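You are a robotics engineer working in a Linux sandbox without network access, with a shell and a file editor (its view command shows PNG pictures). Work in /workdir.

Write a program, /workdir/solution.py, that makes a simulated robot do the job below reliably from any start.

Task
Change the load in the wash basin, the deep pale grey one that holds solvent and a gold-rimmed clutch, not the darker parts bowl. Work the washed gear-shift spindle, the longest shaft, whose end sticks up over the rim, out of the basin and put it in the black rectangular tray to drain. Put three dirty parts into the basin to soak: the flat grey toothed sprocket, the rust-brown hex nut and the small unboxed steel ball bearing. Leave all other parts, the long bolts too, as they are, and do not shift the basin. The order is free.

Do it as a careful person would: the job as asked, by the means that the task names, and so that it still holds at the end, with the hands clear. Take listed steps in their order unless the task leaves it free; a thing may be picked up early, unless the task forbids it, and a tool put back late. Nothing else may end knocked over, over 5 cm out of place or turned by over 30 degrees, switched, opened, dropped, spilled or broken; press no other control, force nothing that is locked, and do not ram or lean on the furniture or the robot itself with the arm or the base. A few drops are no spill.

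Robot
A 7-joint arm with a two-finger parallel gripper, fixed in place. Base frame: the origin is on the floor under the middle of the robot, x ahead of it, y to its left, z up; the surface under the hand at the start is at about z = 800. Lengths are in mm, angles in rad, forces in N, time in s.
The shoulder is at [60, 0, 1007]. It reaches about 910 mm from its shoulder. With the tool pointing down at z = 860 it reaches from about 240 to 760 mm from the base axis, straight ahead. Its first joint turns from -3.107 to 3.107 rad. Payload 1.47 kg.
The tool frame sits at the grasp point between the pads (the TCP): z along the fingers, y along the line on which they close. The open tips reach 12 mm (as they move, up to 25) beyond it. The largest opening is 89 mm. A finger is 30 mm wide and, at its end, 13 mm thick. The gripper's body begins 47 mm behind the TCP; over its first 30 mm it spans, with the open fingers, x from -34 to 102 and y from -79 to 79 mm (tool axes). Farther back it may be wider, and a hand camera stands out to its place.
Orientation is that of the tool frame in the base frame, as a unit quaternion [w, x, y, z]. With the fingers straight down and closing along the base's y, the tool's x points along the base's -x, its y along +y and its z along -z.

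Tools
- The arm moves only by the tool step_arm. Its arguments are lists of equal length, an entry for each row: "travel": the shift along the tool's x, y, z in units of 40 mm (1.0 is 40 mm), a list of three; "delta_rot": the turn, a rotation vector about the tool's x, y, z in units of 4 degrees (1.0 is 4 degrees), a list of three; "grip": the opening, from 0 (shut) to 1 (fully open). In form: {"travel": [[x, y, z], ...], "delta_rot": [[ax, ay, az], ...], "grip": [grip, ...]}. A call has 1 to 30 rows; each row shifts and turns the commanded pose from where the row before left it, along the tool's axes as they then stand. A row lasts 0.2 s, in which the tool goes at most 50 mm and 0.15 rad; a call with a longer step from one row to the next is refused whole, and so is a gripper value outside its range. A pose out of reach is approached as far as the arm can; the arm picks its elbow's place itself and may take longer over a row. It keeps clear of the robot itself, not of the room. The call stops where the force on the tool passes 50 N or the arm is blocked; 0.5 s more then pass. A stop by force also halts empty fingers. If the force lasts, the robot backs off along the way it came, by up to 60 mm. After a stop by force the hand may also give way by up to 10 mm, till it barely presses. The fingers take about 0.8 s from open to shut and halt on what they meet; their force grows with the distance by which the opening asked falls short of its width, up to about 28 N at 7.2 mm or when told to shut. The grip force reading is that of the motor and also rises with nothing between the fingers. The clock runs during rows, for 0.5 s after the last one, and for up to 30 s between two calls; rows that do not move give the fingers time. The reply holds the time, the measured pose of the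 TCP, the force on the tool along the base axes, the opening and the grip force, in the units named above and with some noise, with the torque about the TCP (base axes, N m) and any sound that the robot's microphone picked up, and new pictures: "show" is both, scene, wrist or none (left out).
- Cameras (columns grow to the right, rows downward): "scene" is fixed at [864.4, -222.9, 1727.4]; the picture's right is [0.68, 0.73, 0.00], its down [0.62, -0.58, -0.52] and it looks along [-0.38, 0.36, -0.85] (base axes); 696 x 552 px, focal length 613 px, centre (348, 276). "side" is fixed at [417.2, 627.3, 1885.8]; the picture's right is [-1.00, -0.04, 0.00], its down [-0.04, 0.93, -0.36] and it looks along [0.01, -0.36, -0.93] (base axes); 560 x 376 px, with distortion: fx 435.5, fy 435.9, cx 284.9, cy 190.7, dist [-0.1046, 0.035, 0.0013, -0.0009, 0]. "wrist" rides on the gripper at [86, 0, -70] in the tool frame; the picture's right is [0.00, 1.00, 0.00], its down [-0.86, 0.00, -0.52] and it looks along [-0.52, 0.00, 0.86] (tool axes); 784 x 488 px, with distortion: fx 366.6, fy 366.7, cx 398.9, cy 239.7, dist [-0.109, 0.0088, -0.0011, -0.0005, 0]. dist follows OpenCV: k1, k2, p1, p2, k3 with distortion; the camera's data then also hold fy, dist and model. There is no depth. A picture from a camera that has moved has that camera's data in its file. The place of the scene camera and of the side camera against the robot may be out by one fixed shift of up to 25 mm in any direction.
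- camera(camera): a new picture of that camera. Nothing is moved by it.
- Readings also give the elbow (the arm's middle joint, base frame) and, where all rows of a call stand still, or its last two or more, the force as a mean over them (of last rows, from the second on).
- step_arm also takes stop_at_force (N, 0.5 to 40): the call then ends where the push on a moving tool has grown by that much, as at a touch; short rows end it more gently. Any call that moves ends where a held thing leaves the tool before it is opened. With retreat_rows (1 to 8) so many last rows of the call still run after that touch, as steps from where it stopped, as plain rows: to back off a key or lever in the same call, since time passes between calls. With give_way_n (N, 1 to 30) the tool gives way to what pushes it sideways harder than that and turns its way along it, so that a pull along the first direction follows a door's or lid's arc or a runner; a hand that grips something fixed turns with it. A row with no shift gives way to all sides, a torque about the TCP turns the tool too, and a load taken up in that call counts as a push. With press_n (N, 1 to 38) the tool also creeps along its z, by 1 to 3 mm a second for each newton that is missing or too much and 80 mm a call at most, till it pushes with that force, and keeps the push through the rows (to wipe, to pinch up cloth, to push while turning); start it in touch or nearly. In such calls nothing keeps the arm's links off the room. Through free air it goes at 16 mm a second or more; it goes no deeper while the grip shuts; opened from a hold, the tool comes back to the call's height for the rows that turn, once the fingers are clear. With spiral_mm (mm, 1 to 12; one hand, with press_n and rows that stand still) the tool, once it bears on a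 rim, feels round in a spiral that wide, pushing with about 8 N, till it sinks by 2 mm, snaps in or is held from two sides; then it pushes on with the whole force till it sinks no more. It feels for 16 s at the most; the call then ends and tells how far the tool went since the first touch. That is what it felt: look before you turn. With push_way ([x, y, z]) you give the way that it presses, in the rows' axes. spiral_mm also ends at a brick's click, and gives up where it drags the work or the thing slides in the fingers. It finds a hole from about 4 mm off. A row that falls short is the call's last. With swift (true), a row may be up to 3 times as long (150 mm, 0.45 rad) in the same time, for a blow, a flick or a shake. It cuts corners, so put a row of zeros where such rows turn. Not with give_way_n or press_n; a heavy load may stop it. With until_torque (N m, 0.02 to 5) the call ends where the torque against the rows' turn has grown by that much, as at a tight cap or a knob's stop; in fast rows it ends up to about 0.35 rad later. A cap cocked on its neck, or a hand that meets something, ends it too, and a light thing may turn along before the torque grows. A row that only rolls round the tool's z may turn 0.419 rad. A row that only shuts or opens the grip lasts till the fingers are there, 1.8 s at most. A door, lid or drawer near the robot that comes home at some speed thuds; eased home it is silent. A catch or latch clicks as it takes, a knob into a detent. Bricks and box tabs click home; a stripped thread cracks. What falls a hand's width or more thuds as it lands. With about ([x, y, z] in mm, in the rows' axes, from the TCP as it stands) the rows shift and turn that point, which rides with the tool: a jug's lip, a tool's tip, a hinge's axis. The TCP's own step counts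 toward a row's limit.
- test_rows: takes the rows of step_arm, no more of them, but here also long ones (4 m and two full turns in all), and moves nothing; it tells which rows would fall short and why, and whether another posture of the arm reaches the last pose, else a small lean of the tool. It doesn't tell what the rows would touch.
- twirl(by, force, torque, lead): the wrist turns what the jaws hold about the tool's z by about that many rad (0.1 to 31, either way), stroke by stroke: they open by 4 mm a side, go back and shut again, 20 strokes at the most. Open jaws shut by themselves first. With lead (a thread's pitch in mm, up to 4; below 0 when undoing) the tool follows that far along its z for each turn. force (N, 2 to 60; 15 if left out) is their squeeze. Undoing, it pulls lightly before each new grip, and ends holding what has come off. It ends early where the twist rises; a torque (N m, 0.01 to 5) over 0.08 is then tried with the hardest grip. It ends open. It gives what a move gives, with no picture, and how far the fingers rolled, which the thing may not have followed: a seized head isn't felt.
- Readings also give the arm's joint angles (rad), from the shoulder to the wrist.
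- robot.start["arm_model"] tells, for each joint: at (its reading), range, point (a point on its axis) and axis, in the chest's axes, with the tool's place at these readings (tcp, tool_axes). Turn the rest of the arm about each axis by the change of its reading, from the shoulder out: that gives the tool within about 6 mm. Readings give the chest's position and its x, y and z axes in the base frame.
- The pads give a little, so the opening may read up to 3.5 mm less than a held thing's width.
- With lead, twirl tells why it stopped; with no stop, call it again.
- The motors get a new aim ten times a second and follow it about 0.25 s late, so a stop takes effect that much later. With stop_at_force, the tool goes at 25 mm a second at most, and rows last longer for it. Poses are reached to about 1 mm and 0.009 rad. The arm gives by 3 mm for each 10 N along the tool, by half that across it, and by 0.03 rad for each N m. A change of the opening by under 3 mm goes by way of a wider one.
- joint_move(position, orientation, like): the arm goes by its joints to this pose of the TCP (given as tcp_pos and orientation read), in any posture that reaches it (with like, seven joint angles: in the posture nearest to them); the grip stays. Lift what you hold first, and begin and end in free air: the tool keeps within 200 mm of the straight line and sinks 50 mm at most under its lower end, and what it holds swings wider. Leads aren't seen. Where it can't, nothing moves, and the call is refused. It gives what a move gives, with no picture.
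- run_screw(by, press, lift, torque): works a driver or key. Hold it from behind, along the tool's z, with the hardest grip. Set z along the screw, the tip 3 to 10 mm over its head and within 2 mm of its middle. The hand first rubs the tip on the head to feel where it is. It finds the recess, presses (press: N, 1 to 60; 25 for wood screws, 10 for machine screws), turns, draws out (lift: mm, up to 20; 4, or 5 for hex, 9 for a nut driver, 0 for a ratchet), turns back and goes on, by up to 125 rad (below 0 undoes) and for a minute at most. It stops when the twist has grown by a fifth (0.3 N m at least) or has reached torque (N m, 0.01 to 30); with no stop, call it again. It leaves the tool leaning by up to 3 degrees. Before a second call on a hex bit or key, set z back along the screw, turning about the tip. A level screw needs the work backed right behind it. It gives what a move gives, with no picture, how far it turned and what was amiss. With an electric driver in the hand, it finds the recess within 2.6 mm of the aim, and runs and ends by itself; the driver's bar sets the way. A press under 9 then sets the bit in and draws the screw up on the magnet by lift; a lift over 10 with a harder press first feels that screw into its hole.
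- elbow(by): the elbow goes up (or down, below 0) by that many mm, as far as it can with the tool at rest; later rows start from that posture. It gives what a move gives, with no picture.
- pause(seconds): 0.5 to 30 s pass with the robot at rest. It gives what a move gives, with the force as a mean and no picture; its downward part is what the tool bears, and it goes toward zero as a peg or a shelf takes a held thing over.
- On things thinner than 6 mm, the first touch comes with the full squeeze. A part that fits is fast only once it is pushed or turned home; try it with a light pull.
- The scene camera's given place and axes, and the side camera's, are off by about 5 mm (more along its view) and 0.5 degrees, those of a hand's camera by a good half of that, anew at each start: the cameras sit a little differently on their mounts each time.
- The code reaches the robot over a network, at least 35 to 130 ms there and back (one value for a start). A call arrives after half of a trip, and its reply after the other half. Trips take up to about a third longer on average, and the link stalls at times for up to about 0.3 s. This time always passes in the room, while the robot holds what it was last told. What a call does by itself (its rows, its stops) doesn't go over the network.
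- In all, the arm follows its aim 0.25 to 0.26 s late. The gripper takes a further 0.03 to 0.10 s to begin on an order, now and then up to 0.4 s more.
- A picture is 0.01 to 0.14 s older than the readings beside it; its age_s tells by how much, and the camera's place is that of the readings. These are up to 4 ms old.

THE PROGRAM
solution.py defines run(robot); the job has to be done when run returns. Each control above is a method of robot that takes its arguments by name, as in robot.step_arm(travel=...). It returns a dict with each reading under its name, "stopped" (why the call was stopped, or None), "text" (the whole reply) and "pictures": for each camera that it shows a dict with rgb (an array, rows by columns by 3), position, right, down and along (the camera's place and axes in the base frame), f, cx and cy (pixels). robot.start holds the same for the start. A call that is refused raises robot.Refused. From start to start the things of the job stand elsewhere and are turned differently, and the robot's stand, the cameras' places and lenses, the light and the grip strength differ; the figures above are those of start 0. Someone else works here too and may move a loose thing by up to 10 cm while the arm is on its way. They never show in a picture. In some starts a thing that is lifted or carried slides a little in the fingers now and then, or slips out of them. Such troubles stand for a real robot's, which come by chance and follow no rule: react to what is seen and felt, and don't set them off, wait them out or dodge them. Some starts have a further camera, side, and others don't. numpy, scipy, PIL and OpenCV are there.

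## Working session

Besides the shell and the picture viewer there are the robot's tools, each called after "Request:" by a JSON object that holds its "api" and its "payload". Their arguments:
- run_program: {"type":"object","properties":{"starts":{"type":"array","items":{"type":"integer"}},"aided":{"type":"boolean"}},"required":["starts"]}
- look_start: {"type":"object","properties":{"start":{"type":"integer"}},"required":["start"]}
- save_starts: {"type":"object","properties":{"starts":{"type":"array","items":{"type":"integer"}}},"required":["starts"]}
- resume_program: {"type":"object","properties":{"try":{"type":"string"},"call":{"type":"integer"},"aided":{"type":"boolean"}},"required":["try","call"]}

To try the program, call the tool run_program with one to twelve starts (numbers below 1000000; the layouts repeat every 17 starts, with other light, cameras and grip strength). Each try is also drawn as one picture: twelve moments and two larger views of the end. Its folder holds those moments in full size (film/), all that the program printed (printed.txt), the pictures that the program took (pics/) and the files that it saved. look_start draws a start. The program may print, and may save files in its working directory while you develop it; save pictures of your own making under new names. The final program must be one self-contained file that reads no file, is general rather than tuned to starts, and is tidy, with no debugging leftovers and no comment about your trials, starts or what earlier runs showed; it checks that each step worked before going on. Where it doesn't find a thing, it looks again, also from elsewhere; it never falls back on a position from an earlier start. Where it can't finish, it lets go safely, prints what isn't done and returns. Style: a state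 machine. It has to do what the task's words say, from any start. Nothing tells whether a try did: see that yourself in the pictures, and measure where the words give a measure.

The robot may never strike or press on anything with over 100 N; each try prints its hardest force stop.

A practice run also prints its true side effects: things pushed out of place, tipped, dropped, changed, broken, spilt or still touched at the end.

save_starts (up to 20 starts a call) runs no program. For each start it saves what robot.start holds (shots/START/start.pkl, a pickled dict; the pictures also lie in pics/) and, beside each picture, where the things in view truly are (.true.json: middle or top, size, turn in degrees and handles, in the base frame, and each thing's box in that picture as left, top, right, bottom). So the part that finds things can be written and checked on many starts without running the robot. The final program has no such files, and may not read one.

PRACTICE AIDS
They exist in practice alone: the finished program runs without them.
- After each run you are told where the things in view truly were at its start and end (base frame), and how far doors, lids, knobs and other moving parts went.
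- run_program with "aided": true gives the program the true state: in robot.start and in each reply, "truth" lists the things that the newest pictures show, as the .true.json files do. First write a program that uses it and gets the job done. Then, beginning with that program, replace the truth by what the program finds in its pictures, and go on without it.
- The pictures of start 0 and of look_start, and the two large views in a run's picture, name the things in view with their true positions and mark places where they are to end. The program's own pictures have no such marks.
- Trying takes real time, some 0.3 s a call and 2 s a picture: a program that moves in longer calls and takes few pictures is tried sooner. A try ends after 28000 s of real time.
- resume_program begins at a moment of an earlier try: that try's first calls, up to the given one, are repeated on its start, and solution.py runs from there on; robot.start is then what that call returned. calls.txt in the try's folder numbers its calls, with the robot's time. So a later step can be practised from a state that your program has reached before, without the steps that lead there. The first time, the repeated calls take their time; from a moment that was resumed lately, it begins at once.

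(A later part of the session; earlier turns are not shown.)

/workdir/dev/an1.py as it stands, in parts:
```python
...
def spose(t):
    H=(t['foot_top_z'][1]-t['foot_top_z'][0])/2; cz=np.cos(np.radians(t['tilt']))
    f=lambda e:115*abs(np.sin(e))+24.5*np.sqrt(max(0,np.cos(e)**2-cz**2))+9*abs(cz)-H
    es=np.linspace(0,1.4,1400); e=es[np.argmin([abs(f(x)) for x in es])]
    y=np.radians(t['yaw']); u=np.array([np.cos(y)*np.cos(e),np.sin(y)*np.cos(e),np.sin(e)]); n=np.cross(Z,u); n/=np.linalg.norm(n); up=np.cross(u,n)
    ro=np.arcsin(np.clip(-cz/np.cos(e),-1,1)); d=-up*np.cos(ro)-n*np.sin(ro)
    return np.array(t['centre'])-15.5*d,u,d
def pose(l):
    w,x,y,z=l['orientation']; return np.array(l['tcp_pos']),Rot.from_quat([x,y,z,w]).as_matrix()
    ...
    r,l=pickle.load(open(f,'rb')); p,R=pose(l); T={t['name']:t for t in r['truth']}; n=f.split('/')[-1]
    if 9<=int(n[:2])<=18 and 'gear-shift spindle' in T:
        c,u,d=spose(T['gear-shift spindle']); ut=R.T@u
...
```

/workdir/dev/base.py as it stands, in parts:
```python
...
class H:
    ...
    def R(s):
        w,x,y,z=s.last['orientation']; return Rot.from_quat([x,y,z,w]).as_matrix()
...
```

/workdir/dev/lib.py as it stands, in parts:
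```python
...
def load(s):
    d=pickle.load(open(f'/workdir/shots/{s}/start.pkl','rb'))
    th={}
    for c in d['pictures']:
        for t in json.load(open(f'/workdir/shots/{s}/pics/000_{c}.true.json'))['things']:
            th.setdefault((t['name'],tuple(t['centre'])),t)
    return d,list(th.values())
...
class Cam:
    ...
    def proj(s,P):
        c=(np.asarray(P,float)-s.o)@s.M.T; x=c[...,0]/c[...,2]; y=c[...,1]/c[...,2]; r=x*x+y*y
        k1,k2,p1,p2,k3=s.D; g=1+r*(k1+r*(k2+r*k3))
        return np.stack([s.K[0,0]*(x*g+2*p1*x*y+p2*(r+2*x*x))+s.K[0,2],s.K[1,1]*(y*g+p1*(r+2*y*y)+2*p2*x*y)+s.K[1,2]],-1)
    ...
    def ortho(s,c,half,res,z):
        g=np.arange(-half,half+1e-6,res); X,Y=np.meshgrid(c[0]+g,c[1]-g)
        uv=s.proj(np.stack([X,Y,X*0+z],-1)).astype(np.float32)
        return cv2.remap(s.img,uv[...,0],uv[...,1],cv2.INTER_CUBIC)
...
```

View /workdir/dev/a.png

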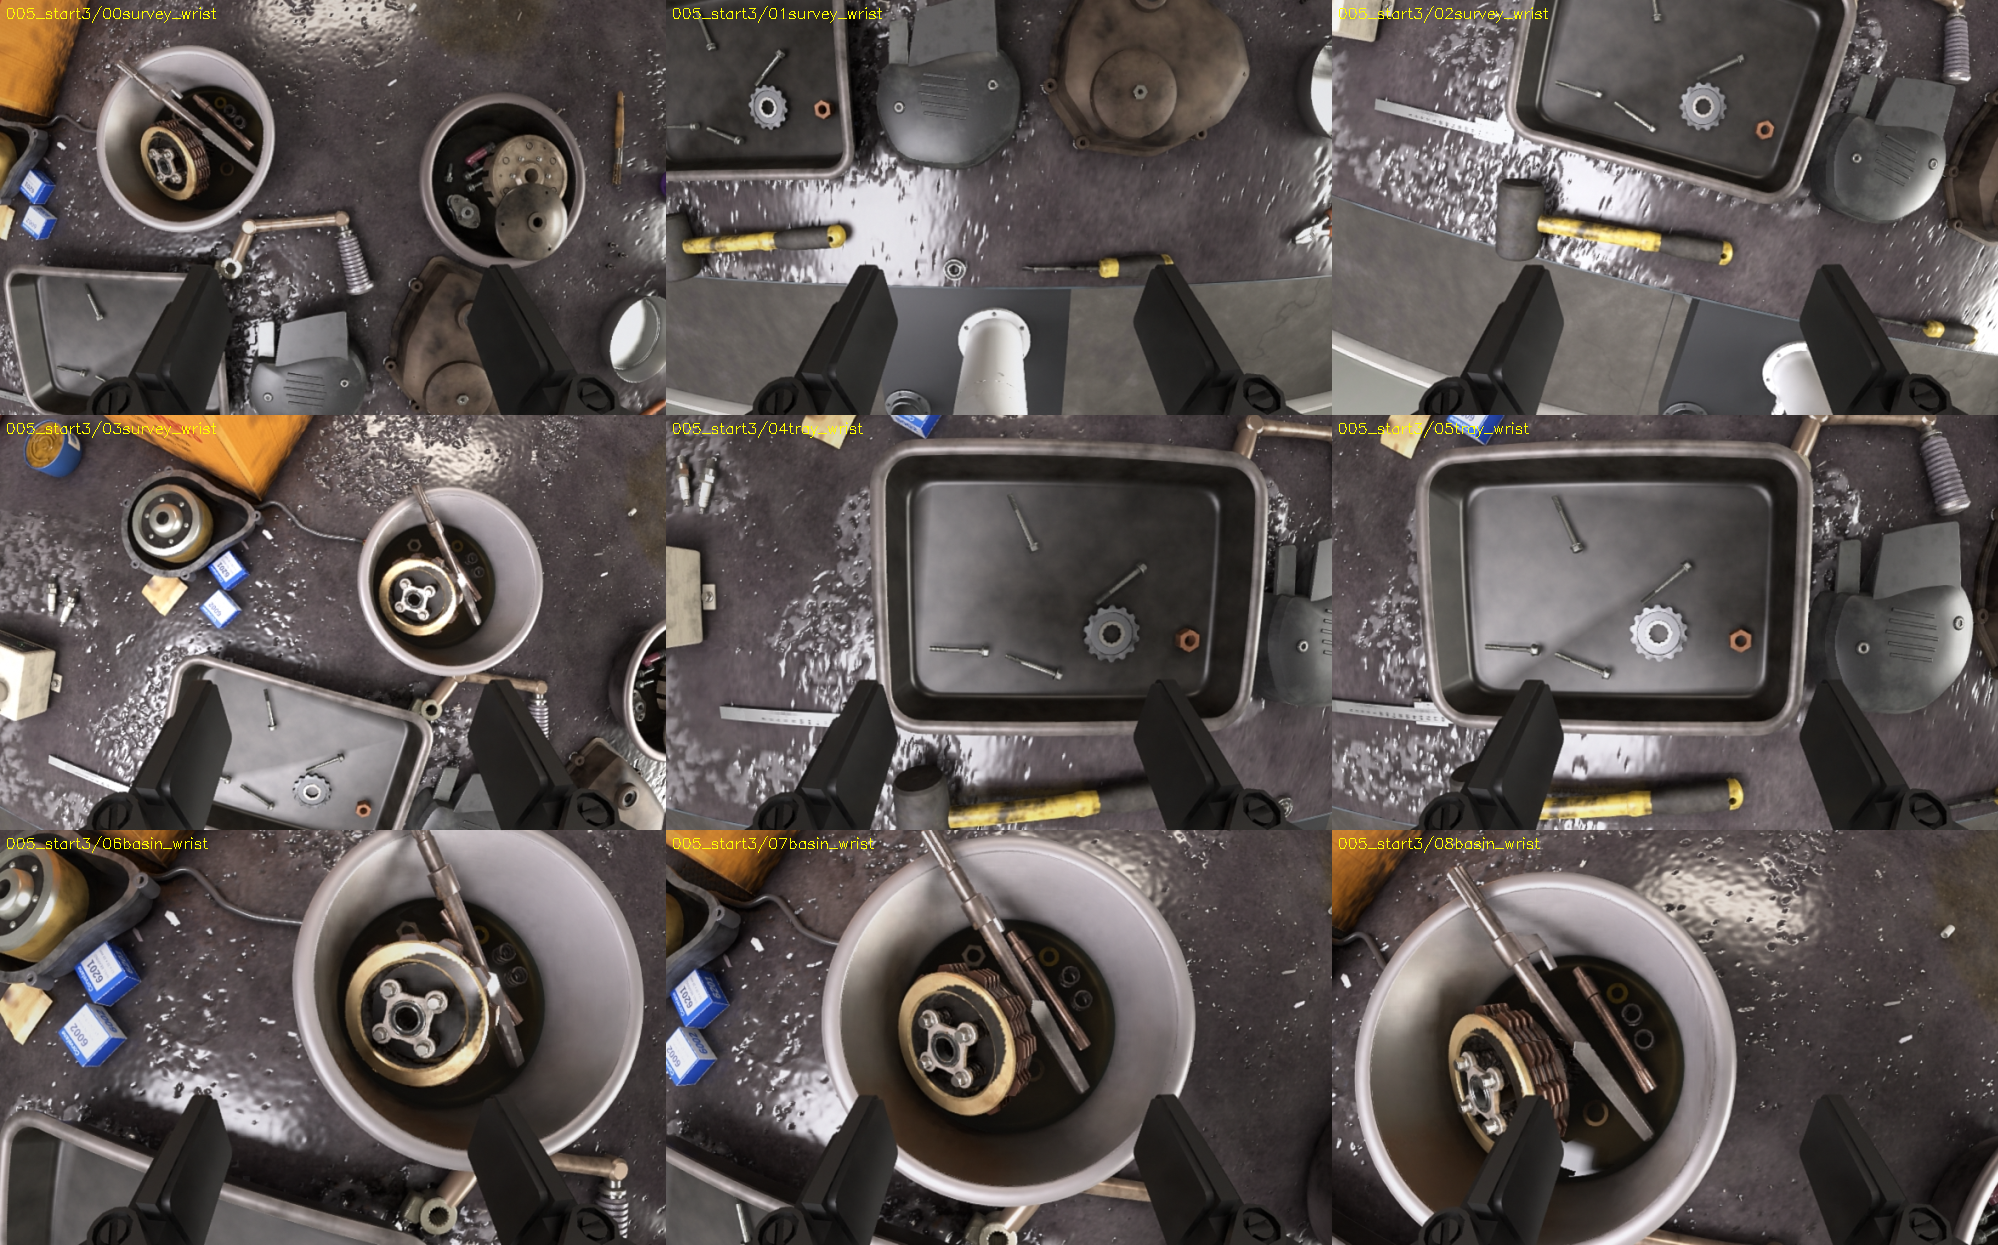

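```bash
cd /workdir/dev && cat > z1.py <<'E'
from an1 import *
ims=[]
for st,n in ((3,'06'),(3,'07'),(3,'08'),(3,'09'),(3,'15'),(3,'16'),(12,'07'),(12,'15'),(15,'08'),(15,'16')):
    r,l=pickle.load(open(glob.glob(f'../runs/005_start{st}/{n}*.pkl')[0],'rb')); T={t['name']:t for t in r['truth']}
    c,u,d=spose(T['gear-shift spindle']); C=Cam(r['pictures']['wrist'])
    w=np.cross(u,c-C.o); w/=np.linalg.norm(w)
    S,W=np.meshgrid(np.arange(-10,245,.25),np.arange(-35,35,.25))
    uv=C.proj(c+(S[...,None]-115)*u+W[...,None]*w).astype('f4')
    im=cv2.remap(C.img,uv[...,0],uv[...,1],cv2.INTER_CUBIC)[...,::-1].copy()
    for s in range(0,240,10): cv2.line(im,((s+10)*4,0),((s+10)*4,8 if s%50 else 20),(0,255,255))
    for k in (-7,0,7): cv2.line(im,(0,140+4*k),(20,140+4*k),(0,255,255))
    v=(C.o-c); v-=u*(v@u); v/=np.linalg.norm(v)
    cv2.putText(im,f'{st} {n} arm w {d@w:.2f} toward {d@v:.2f}',(10,270),0,.6,(0,255,0)); ims.append(im)
cv2.imwrite('a.png',np.vstack([np.hstack(ims[i:i+2]) for i in range(0,10,2)]))
E
python z1.py
cat > z2.py <<'E'
from an1 import *
rows=[]
for name,half,dz in (('front sprocket',40,3.5),('rusty nut',25,6),('worn ball bearing',25,4.5)):
  ims=[]
  for st in (1,3,4,9,11,12,13,15):
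    col=[]
    for f in sorted(glob.glob(f'../runs/005_start{st}/*.pkl')):
        r,l=pickle.load(open(f,'rb')); T={t['name']:t for t in r['truth']}
        if name not in T or 'above' not in f and 'survey' not in f: continue
        c=np.array(T[name]['centre']); C=Cam(r['pictures']['wrist'])
        if np.hypot(*(c-C.o)[:2])>(100 if 'above' in f else 260) or c[0]>700: continue
        col.append(cv2.resize(C.ortho(c,half,half/100,c[2]+dz)[...,::-1],(220,220)))
    ims.append(np.vstack([col[0],col[-1]]))
  rows.append(np.hstack(ims))
cv2.imwrite('b.png',np.vstack(rows))
E
python z2.py; python -c "
from lib import *
for s in (0,1,5,11,12):
    d,t=load(s); print(d['chest position'],d['tcp_pos'],d['arm_model']['point'][1])
print(d['arm_model'])"
```

```text
[-0.1, 0.0, 1007.0] [369.4, 129.4, 1108.7] [60.0, 0.0, 0.0]
[0.1, -0.0, 1007.0] [407.5, -155.5, 1150.1] [60.0, 0.0, 0.0]
[-0.1, 0.0, 1007.0] [379.2, 210.3, 1190.6] [60.0, 0.0, 0.0]
[-0.2, 0.1, 1007.0] [369.6, 129.1, 1106.4] [60.0, 0.0, 0.0]
[-0.2, -0.1, 1007.0] [377.4, -104.5, 1199.7] [60.0, 0.0, 0.0]
{'at': [-0.67579, -0.39776, 0.24609, 1.73748, 0.09669, 1.78984, 2.71434], 'range': [[-3.05433, 3.05433], [-2.02458, 2.05949], [-3.05433, 3.05433], [-0.05236, 3.15905], [-3.05433, 3.05433], [-1.65806, 3.10669], [-3.05433, 3.05433]], 'point': [[60.0, 0.0, 0.0], [60.0, 0.0, 0.0], [-28.5, 71.0, 270.1], [16.1, 51.6, 289.9], [308.2, -73.1, 439.6], [308.2, -73.1, 439.6], [377.4, -104.6, 342.6]], 'axis': [[0.0, 0.0, 1.0], [0.6256, 0.7802, 0.0], [-0.3022, 0.2423, 0.9219], [0.4315, 0.8971, -0.0943], [0.8883, -0.4044, 0.2174], [0.4144, 0.9101, 0.0], [0.0001, -0.0001, -1.0]], 'slides': [False, False, False, False, False, False, False], 'tcp': [377.4, -104.7, 192.8], 'tool_axes': [[-1.0, 0.0, -0.0001], [0.0, 1.0, -0.0001], [0.0001,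 -0.0001, -1.0]]}
```

View /workdir/dev/a.png

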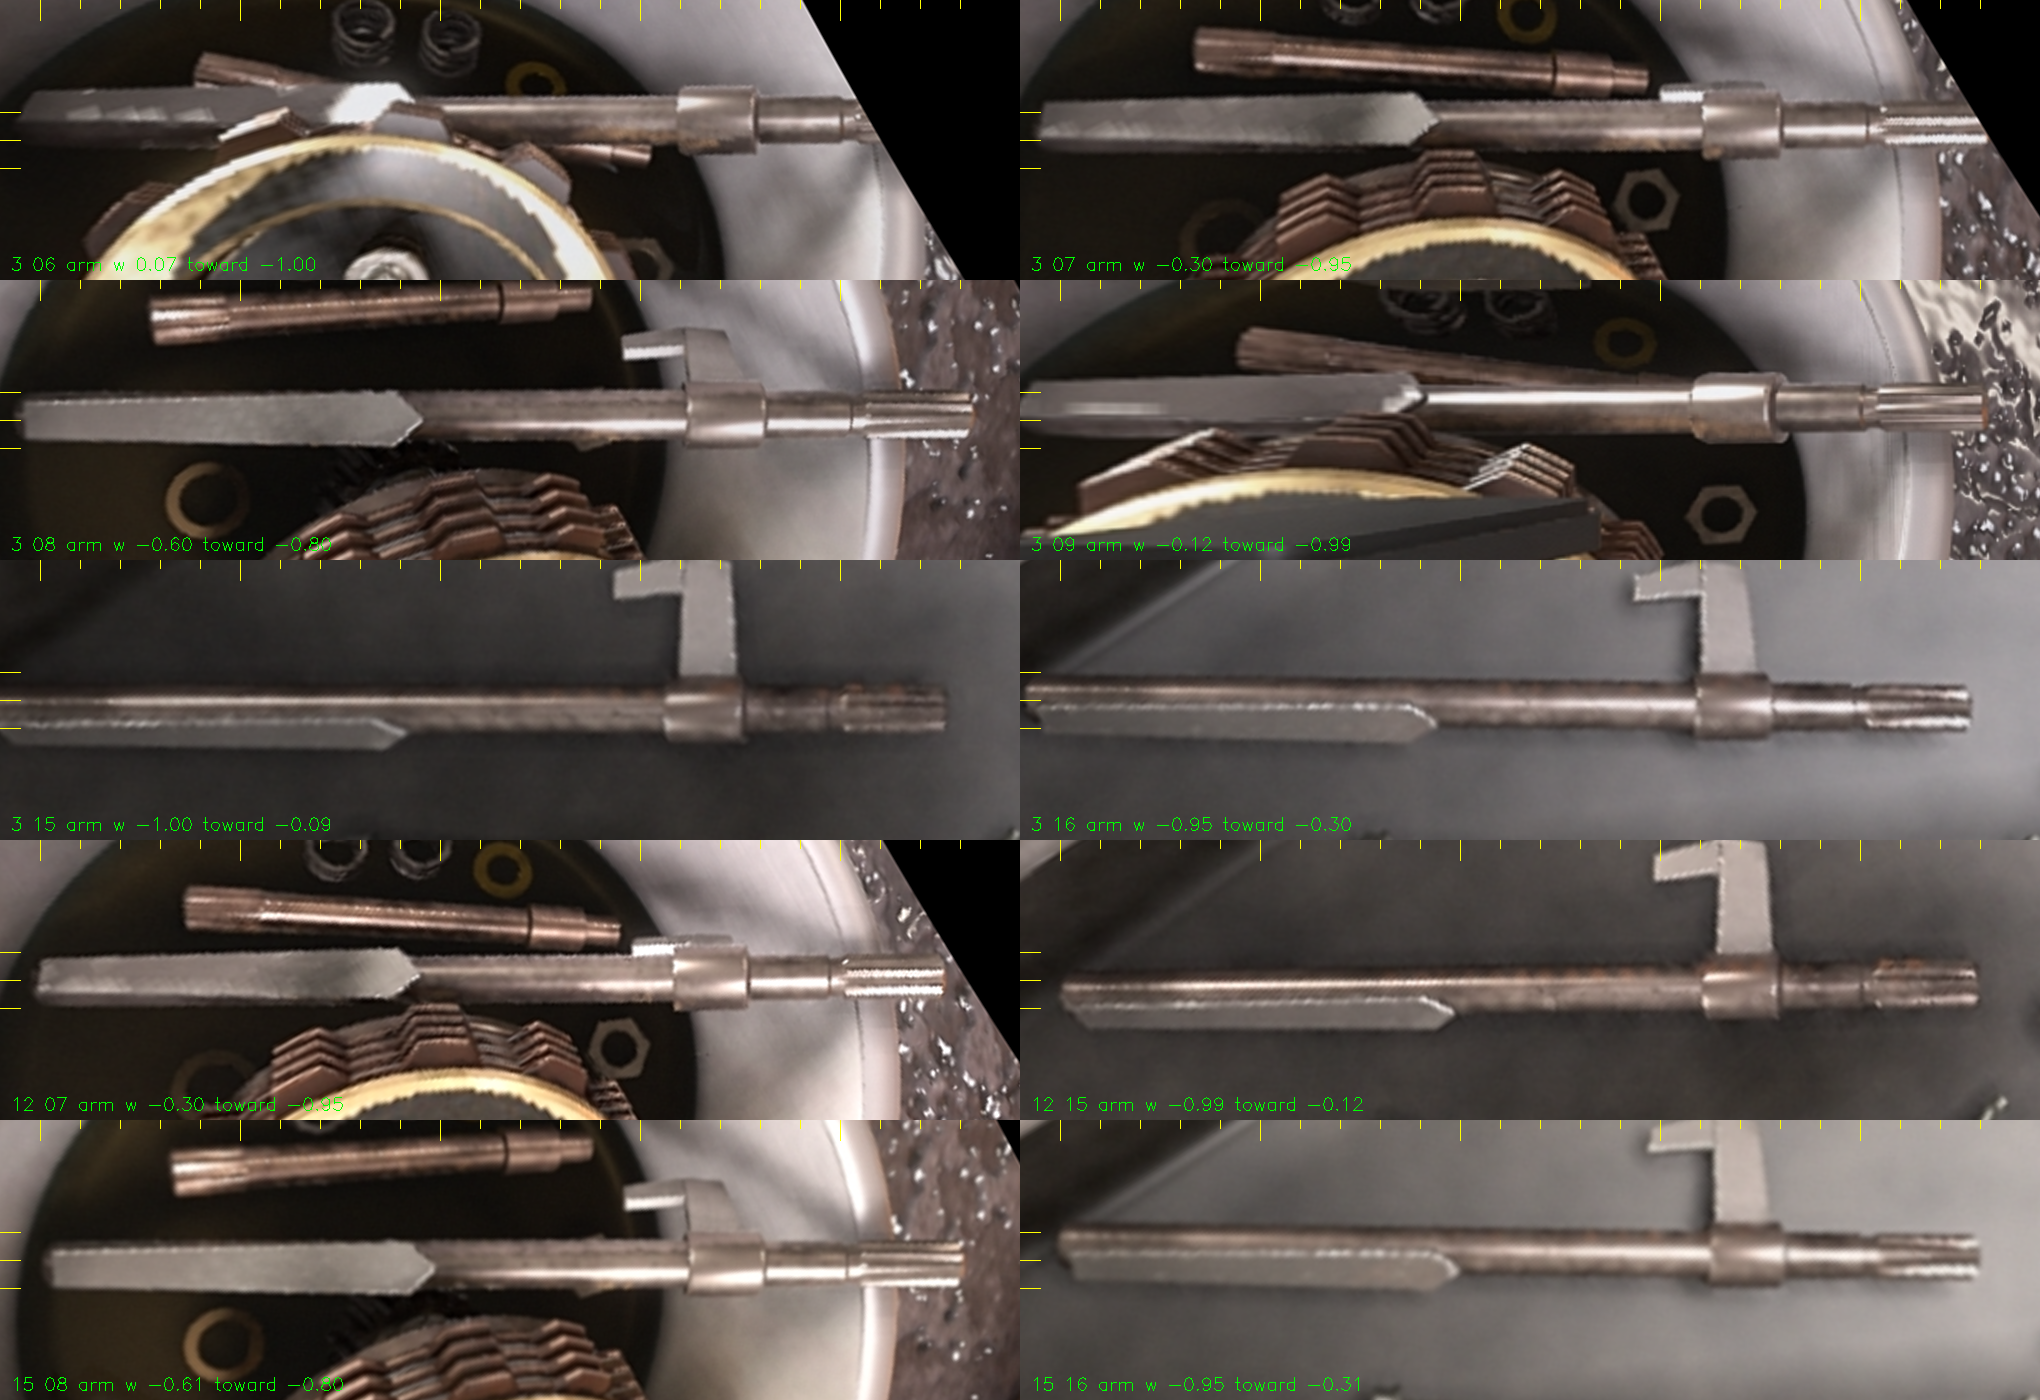

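View /workdir/dev/b.png

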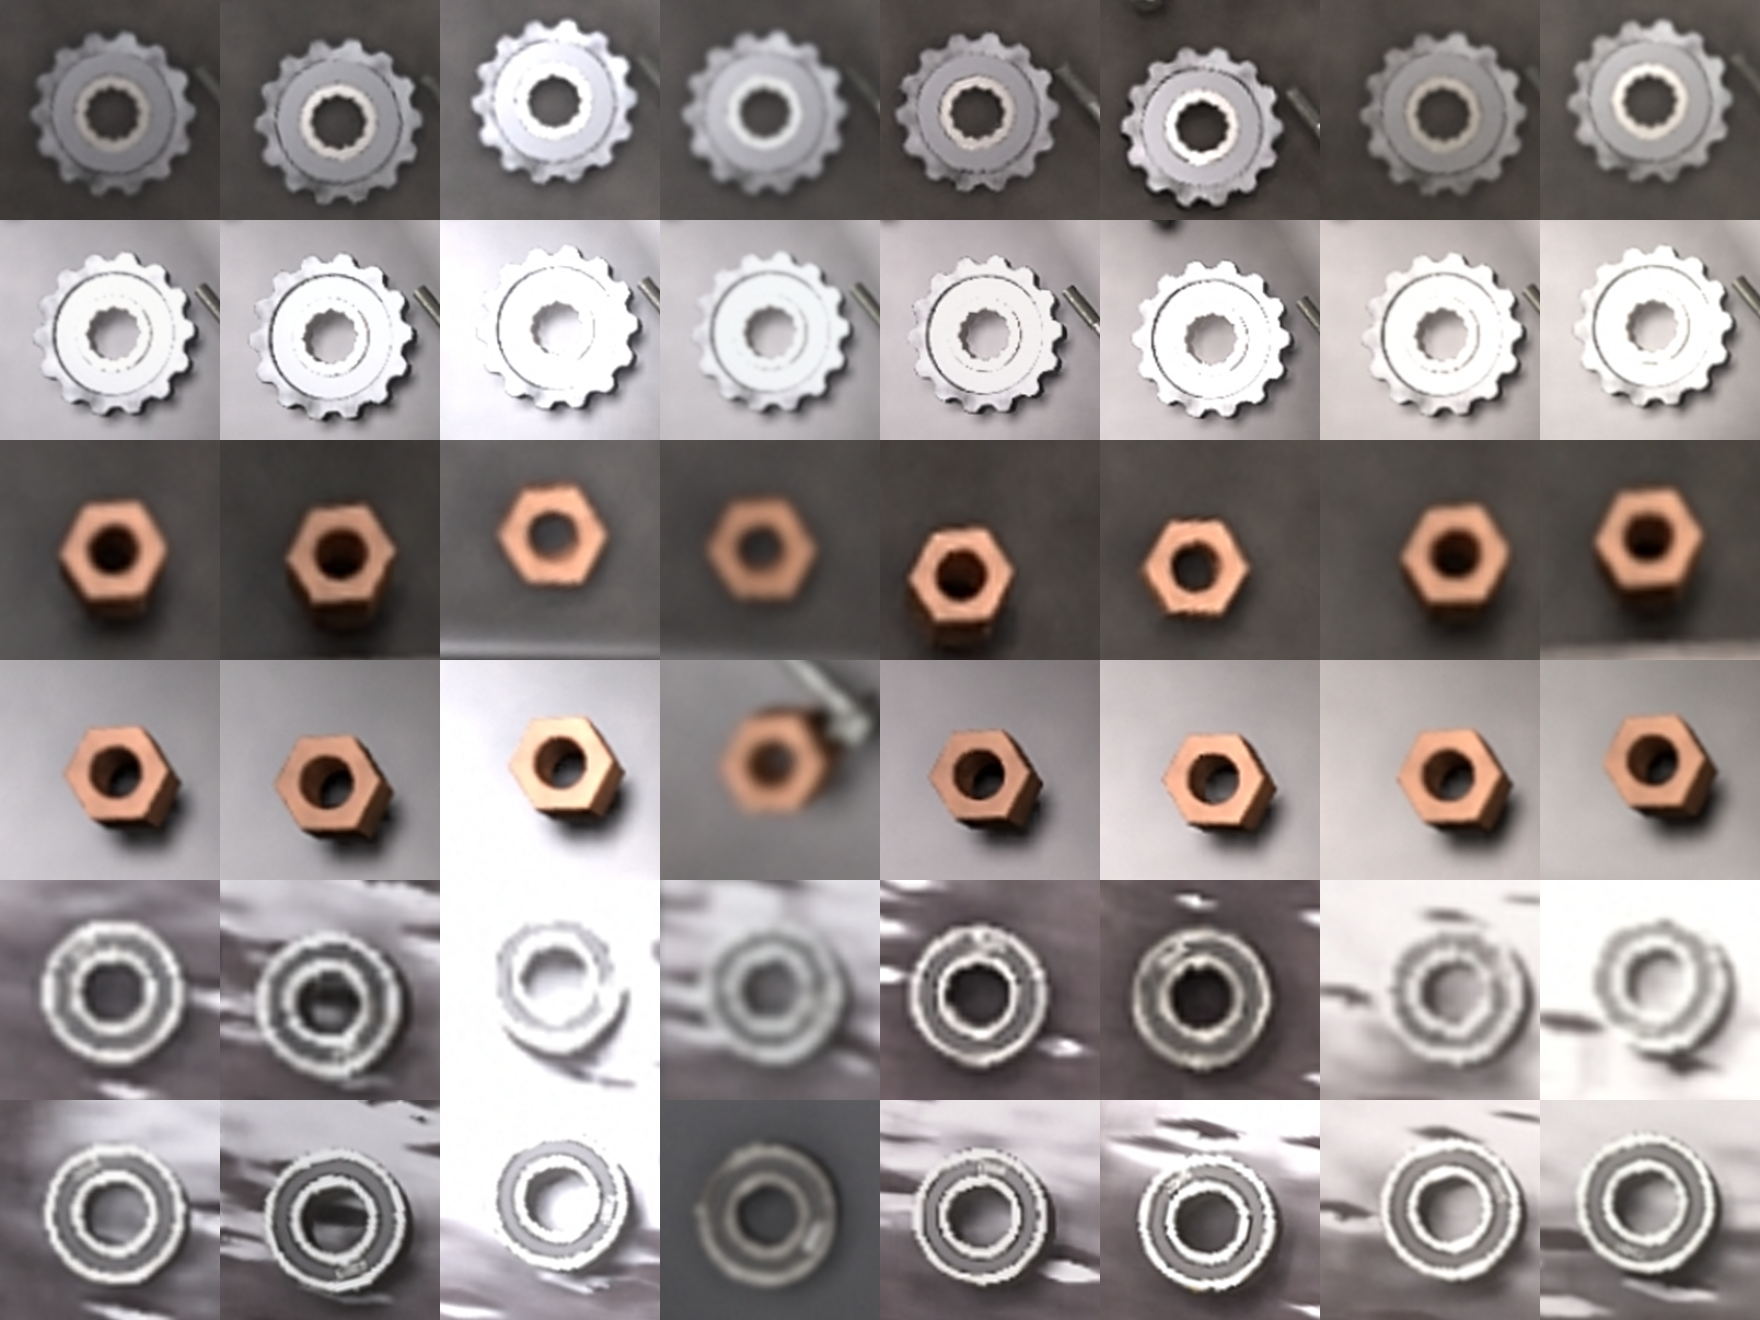

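```bash
cd /workdir/dev && cat > z3.py <<'E'
from an1 import *
ims=[]
for st in (1,3,4,9,11,12,13,15):
    S=[]
    for f in sorted(glob.glob(f'../runs/005_start{st}/0[0-8]*.pkl')):
        r,l=pickle.load(open(f,'rb')); S.append(r['pictures']['wrist']['rgb'].astype('f4').mean(2))
    pic=r['pictures']['wrist']; p,R=pose(l)
    print(st,l['opening'],R.T@(np.array(pic['position'])-p),(np.array([pic['right'],pic['down'],pic['along']])@R).ravel().round(4).tolist(),pic['f'],pic['cx'],pic['cy'],pic['dist'],pic['rgb'].shape)
    S=np.array(S); m=S.mean(0); m=(np.clip(m/160,0,1)**.6*255).astype('u1')[290:]
    C=Cam(pic); im=cv2.cvtColor(cv2.resize(m,None,fx=1.25,fy=1.25,interpolation=cv2.INTER_CUBIC),cv2.COLOR_GRAY2BGR)
    for sy in (-1,1):
      for P in ((15,44.5,12),(-15,44.5,12),(15,51,12),(15,44.5,-25),(-15,44.5,-25)):
        uv=C.proj(p+R@(np.array(P)*[1,sy,1])); cv2.circle(im,(int(uv[0]*1.25),int((uv[1]-290)*1.25)),2,(0,0,255),-1)
    ims.append(im)
cv2.imwrite('a.png',np.vstack([np.hstack(ims[i:i+2]) for i in range(0,8,2)]))
E
python z3.py
```

```text
1 89.0 [ 85.23   1.02 -68.89] [-0.0006, 1.0, -0.0014, -0.8561, -0.0013, -0.5167, -0.5167, 0.0008, 0.8561] 366.6 398.9 239.7 [-0.11  0.01 -0.   -0.    0.  ] (488, 784, 3)
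3 88.9 [ 84.49  -0.07 -69.48] [0.0003, 1.0, -0.0004, -0.8557, 0.0001, -0.5175, -0.5174, 0.0004, 0.8558] 366.6 398.9 239.7 [-0.11  0.01 -0.   -0.    0.  ] (488, 784, 3)
4 88.7 [ 85.44  -0.98 -69.53] [0.0007, 1.0, 0.0027, -0.8571, 0.0021, -0.5154, -0.5153, -0.002, 0.857] 366.6 398.9 239.7 [-0.11  0.01 -0.   -0.    0.  ] (488, 784, 3)
9 88.9 [ 86.03  -0.78 -68.7 ] [0.0008, 0.9999, 0.001, -0.8562, 0.0012, -0.5166, -0.5167, -0.0005, 0.8562] 366.6 398.9 239.7 [-0.11  0.01 -0.   -0.    0.  ] (488, 784, 3)
11 88.6 [ 85.86  -1.06 -68.78] [-0.0012, 0.9999, 0.0006, -0.8563, -0.0007, -0.5164, -0.5165, -0.0011, 0.8563] 366.6 398.9 239.7 [-0.11  0.01 -0.   -0.    0.  ] (488, 784, 3)
12 88.6 [ 84.53  -0.79 -69.46] [-0.0005, 1.0, -0.0023, -0.8557, -0.0017, -0.5175, -0.5176, 0.0017, 0.8557] 366.6 398.9 239.7 [-0.11  0.01 -0.   -0.    0.  ] (488, 784, 3)
13 88.6 [ 86.25   0.25 -68.63] [-0.0001, 1.0, 0.0007, -0.8569, 0.0003, -0.5155, -0.5156, -0.0007, 0.8568] 366.6 398.9 239.7 [-0.11  0.01 -0.   -0.    0.  ] (488, 784, 3)
15 88.9 [ 84.43   0.01 -69.53] [-0.0, 1.0, -0.0018, -0.8563, -0.0009, -0.5163, -0.5163, 0.0016, 0.8564] 366.6 398.9 239.7 [-0.11  0.01 -0.   -0.    0.  ] (488, 784, 3)
```

View /workdir/dev/a.png

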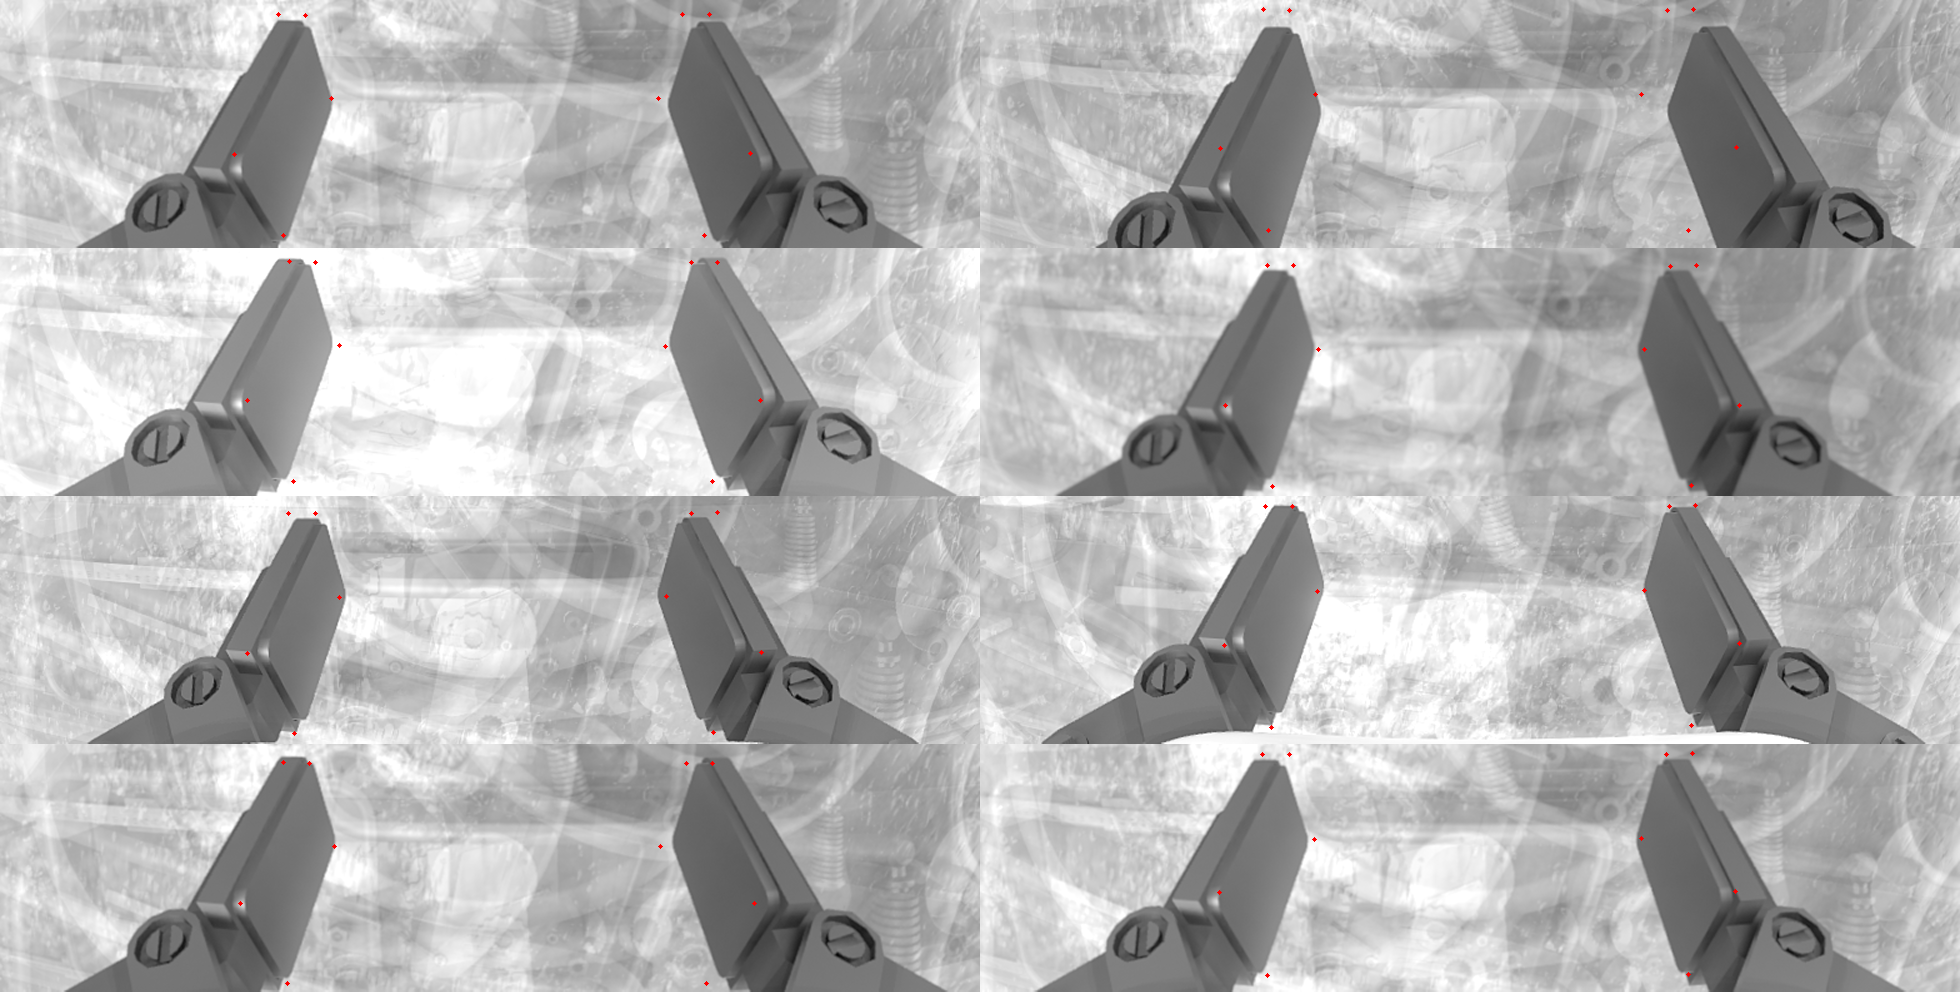

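```bash
cd /workdir/dev && cat > cal.py <<'E'
from an1 import *
from scipy.optimize import least_squares
def ringc(C,c,z,radii,half):
    res=.4; im=C.ortho(c,half,res,z).astype('f4').mean(2); im=cv2.GaussianBlur(im,(0,0),1.2)
    gx=cv2.Sobel(im,5,1,0)/8; gy=cv2.Sobel(im,5,0,1)/8; m=np.hypot(gx,gy)+1e-3; w=m/(m+3)
    a=w*(gx*gx-gy*gy)/m/m; b=w*2*gx*gy/m/m
    n=int((max(radii)+2)/res); X,Y=np.meshgrid(*[np.arange(-n,n+1)*res]*2); r=np.hypot(X,Y)+1e-6
    k=sum(np.exp(-((r-q)/1.2)**2)/q for q in radii); k/=k.sum()
    s=cv2.filter2D(a,-1,k*(X*X-Y*Y)/r/r)+cv2.filter2D(b,-1,k*2*X*Y/r/r)
    s=cv2.resize(s,None,fx=5,fy=5,interpolation=cv2.INTER_CUBIC); _,v,_,(j,i)=cv2.minMaxLoc(s)
    return np.array([c[0]-half+(j-2)/5*res,c[1]+half-(i-2)/5*res,z]),v
out={}
for st in ('004_start0','005_start1','005_start3','005_start4','005_start9','005_start11','005_start12','005_start13','005_start15'):
    obs=[]; mounts=[]
    for f in sorted(glob.glob(f'../runs/{st}/*.pkl')):
        r,l=pickle.load(open(f,'rb')); T={t['name']:t for t in r['truth']}; C=Cam(r['pictures']['wrist']); p,R=pose(l)
        if not any(k in f for k in ('survey','tray','above','close')): continue
        mounts.append(np.r_[R.T@(C.o-p),Rot.from_matrix((C.M@R).T).as_rotvec()])
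        for name,dz,radii,half in (('front sprocket',3.5,(13,21),36),('rusty nut',6,(5.5,10.5),22),('worn ball bearing',4.5,(6,9,13,16),28)):
            if name not in T: continue
            c=np.array(T[name]['centre'])+[0,0,dz]
            if c[0]>700 or c[2]<800 or np.hypot(*(c-C.o)[:2])>.6*(C.o[2]-c[2]): continue
            q,v=ringc(C,c,c[2],radii,half)
            if v>.3: obs.append((C,c,q,name))
    def res(x):
        o=[]
        for C,c,q,_ in obs:
            d=C.M@(q-C.o); e=Rot.from_rotvec(x[3:]/300).apply(C.M@(c-C.o)-x[:3])
            o+=list(d[:2]/d[2]*e[2]-e[:2])
        return np.r_[o,x[3:]*.15]
    s=least_squares(res,np.zeros(6),loss='soft_l1',f_scale=.4)
    m=np.mean(mounts,0); Mt=Rot.from_rotvec(m[3:]).as_matrix()
    print(st,len(obs),s.x,'rms',np.median(np.abs(s.fun)).round(2),'given',m[:3],'true',m[:3]+Mt@s.x[:3],np.std(mounts,0)[:3]); out[st]=(s.x,m)
pickle.dump(out,open('cal.pkl','wb'))
print(T['front sprocket'] if 'front sprocket' in T else T)
E
python cal.py
```

```text
Traceback (most recent call last):
  File "/workdir/dev/cal.py", line 16, in <module>
    r,l=pickle.load(open(f,'rb')); T={t['name']:t for t in r['truth']}; C=Cam(r['pictures']['wrist']); p,R=pose(l)
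                                                                              ~~~~~~~~~~~~~^^^^^^^^^
KeyError: 'wrist'
```

```bash
cd /workdir/dev && sed -i "s#/{st}/\*.pkl#/{st}/*wrist.pkl#" cal.py && python cal.py
```

```text
004_start0 12 [-0.31 -0.13 -2.24 -1.34 -0.01  1.04] rms 0.2 given [ 84.76   0.79 -68.54] true [ 86.03   0.48 -70.39] [0.21 0.38 0.25]
005_start1 25 [-2.16  1.83  0.86 -1.07 -1.06  1.78] rms 0.24 given [ 86.23   1.07 -68.68] true [ 84.22  -1.09 -68.88] [0.21 0.32 0.2 ]
005_start3 19 [-3.51 -1.25  4.82  1.14  0.53  0.51] rms 0.28 given [ 85.1    0.18 -69.17] true [ 83.68  -3.32 -64.4 ] [0.36 0.32 0.19]
005_start4 16 [-0.06  3.42 -0.76 -1.06 -1.01  0.39] rms 0.3 given [ 85.88  -0.92 -69.07] true [ 83.34  -0.97 -71.49] [0.37 0.23 0.2 ]
005_start9 25 [ 0.39  1.06 -4.3  -1.4   0.21  0.43] rms 0.23 given [ 86.71   0.76 -68.58] true [ 88.03   1.15 -72.81] [0.34 0.25 0.22]
005_start11 20 [ 1.87 -1.22 -8.04 -0.56  2.21 -0.91] rms 0.18 given [ 85.9   -1.12 -68.8 ] true [ 91.09   0.75 -75.05] [0.28 0.17 0.19]
005_start12 19 [-0.33  2.69 -5.75 -3.32  1.41  1.68] rms 0.25 given [ 84.84  -0.53 -68.95] true [ 85.52  -0.87 -75.26] [0.31 0.24 0.35]
005_start13 19 [-1.58  3.35  2.1   0.66 -0.04  1.63] rms 0.12 given [ 86.78   0.3  -68.53] true [ 82.82  -1.28 -68.46] [0.28 0.24 0.26]
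005_start15 20 [ 1.37  0.46 -2.49  0.45 -0.9  -0.33] rms 0.28 given [ 85.     0.07 -69.28] true [ 85.89   1.43 -71.65] [0.18 0.32 0.41]
{'name': 'front sprocket', 'centre': [769.0, 162.0, 832.0], 'size': [60.0, 60.0, 7.0], 'yaw': -113.0, 'tilt': 62, 'foot_top_z': [803.0, 861.0]}
```

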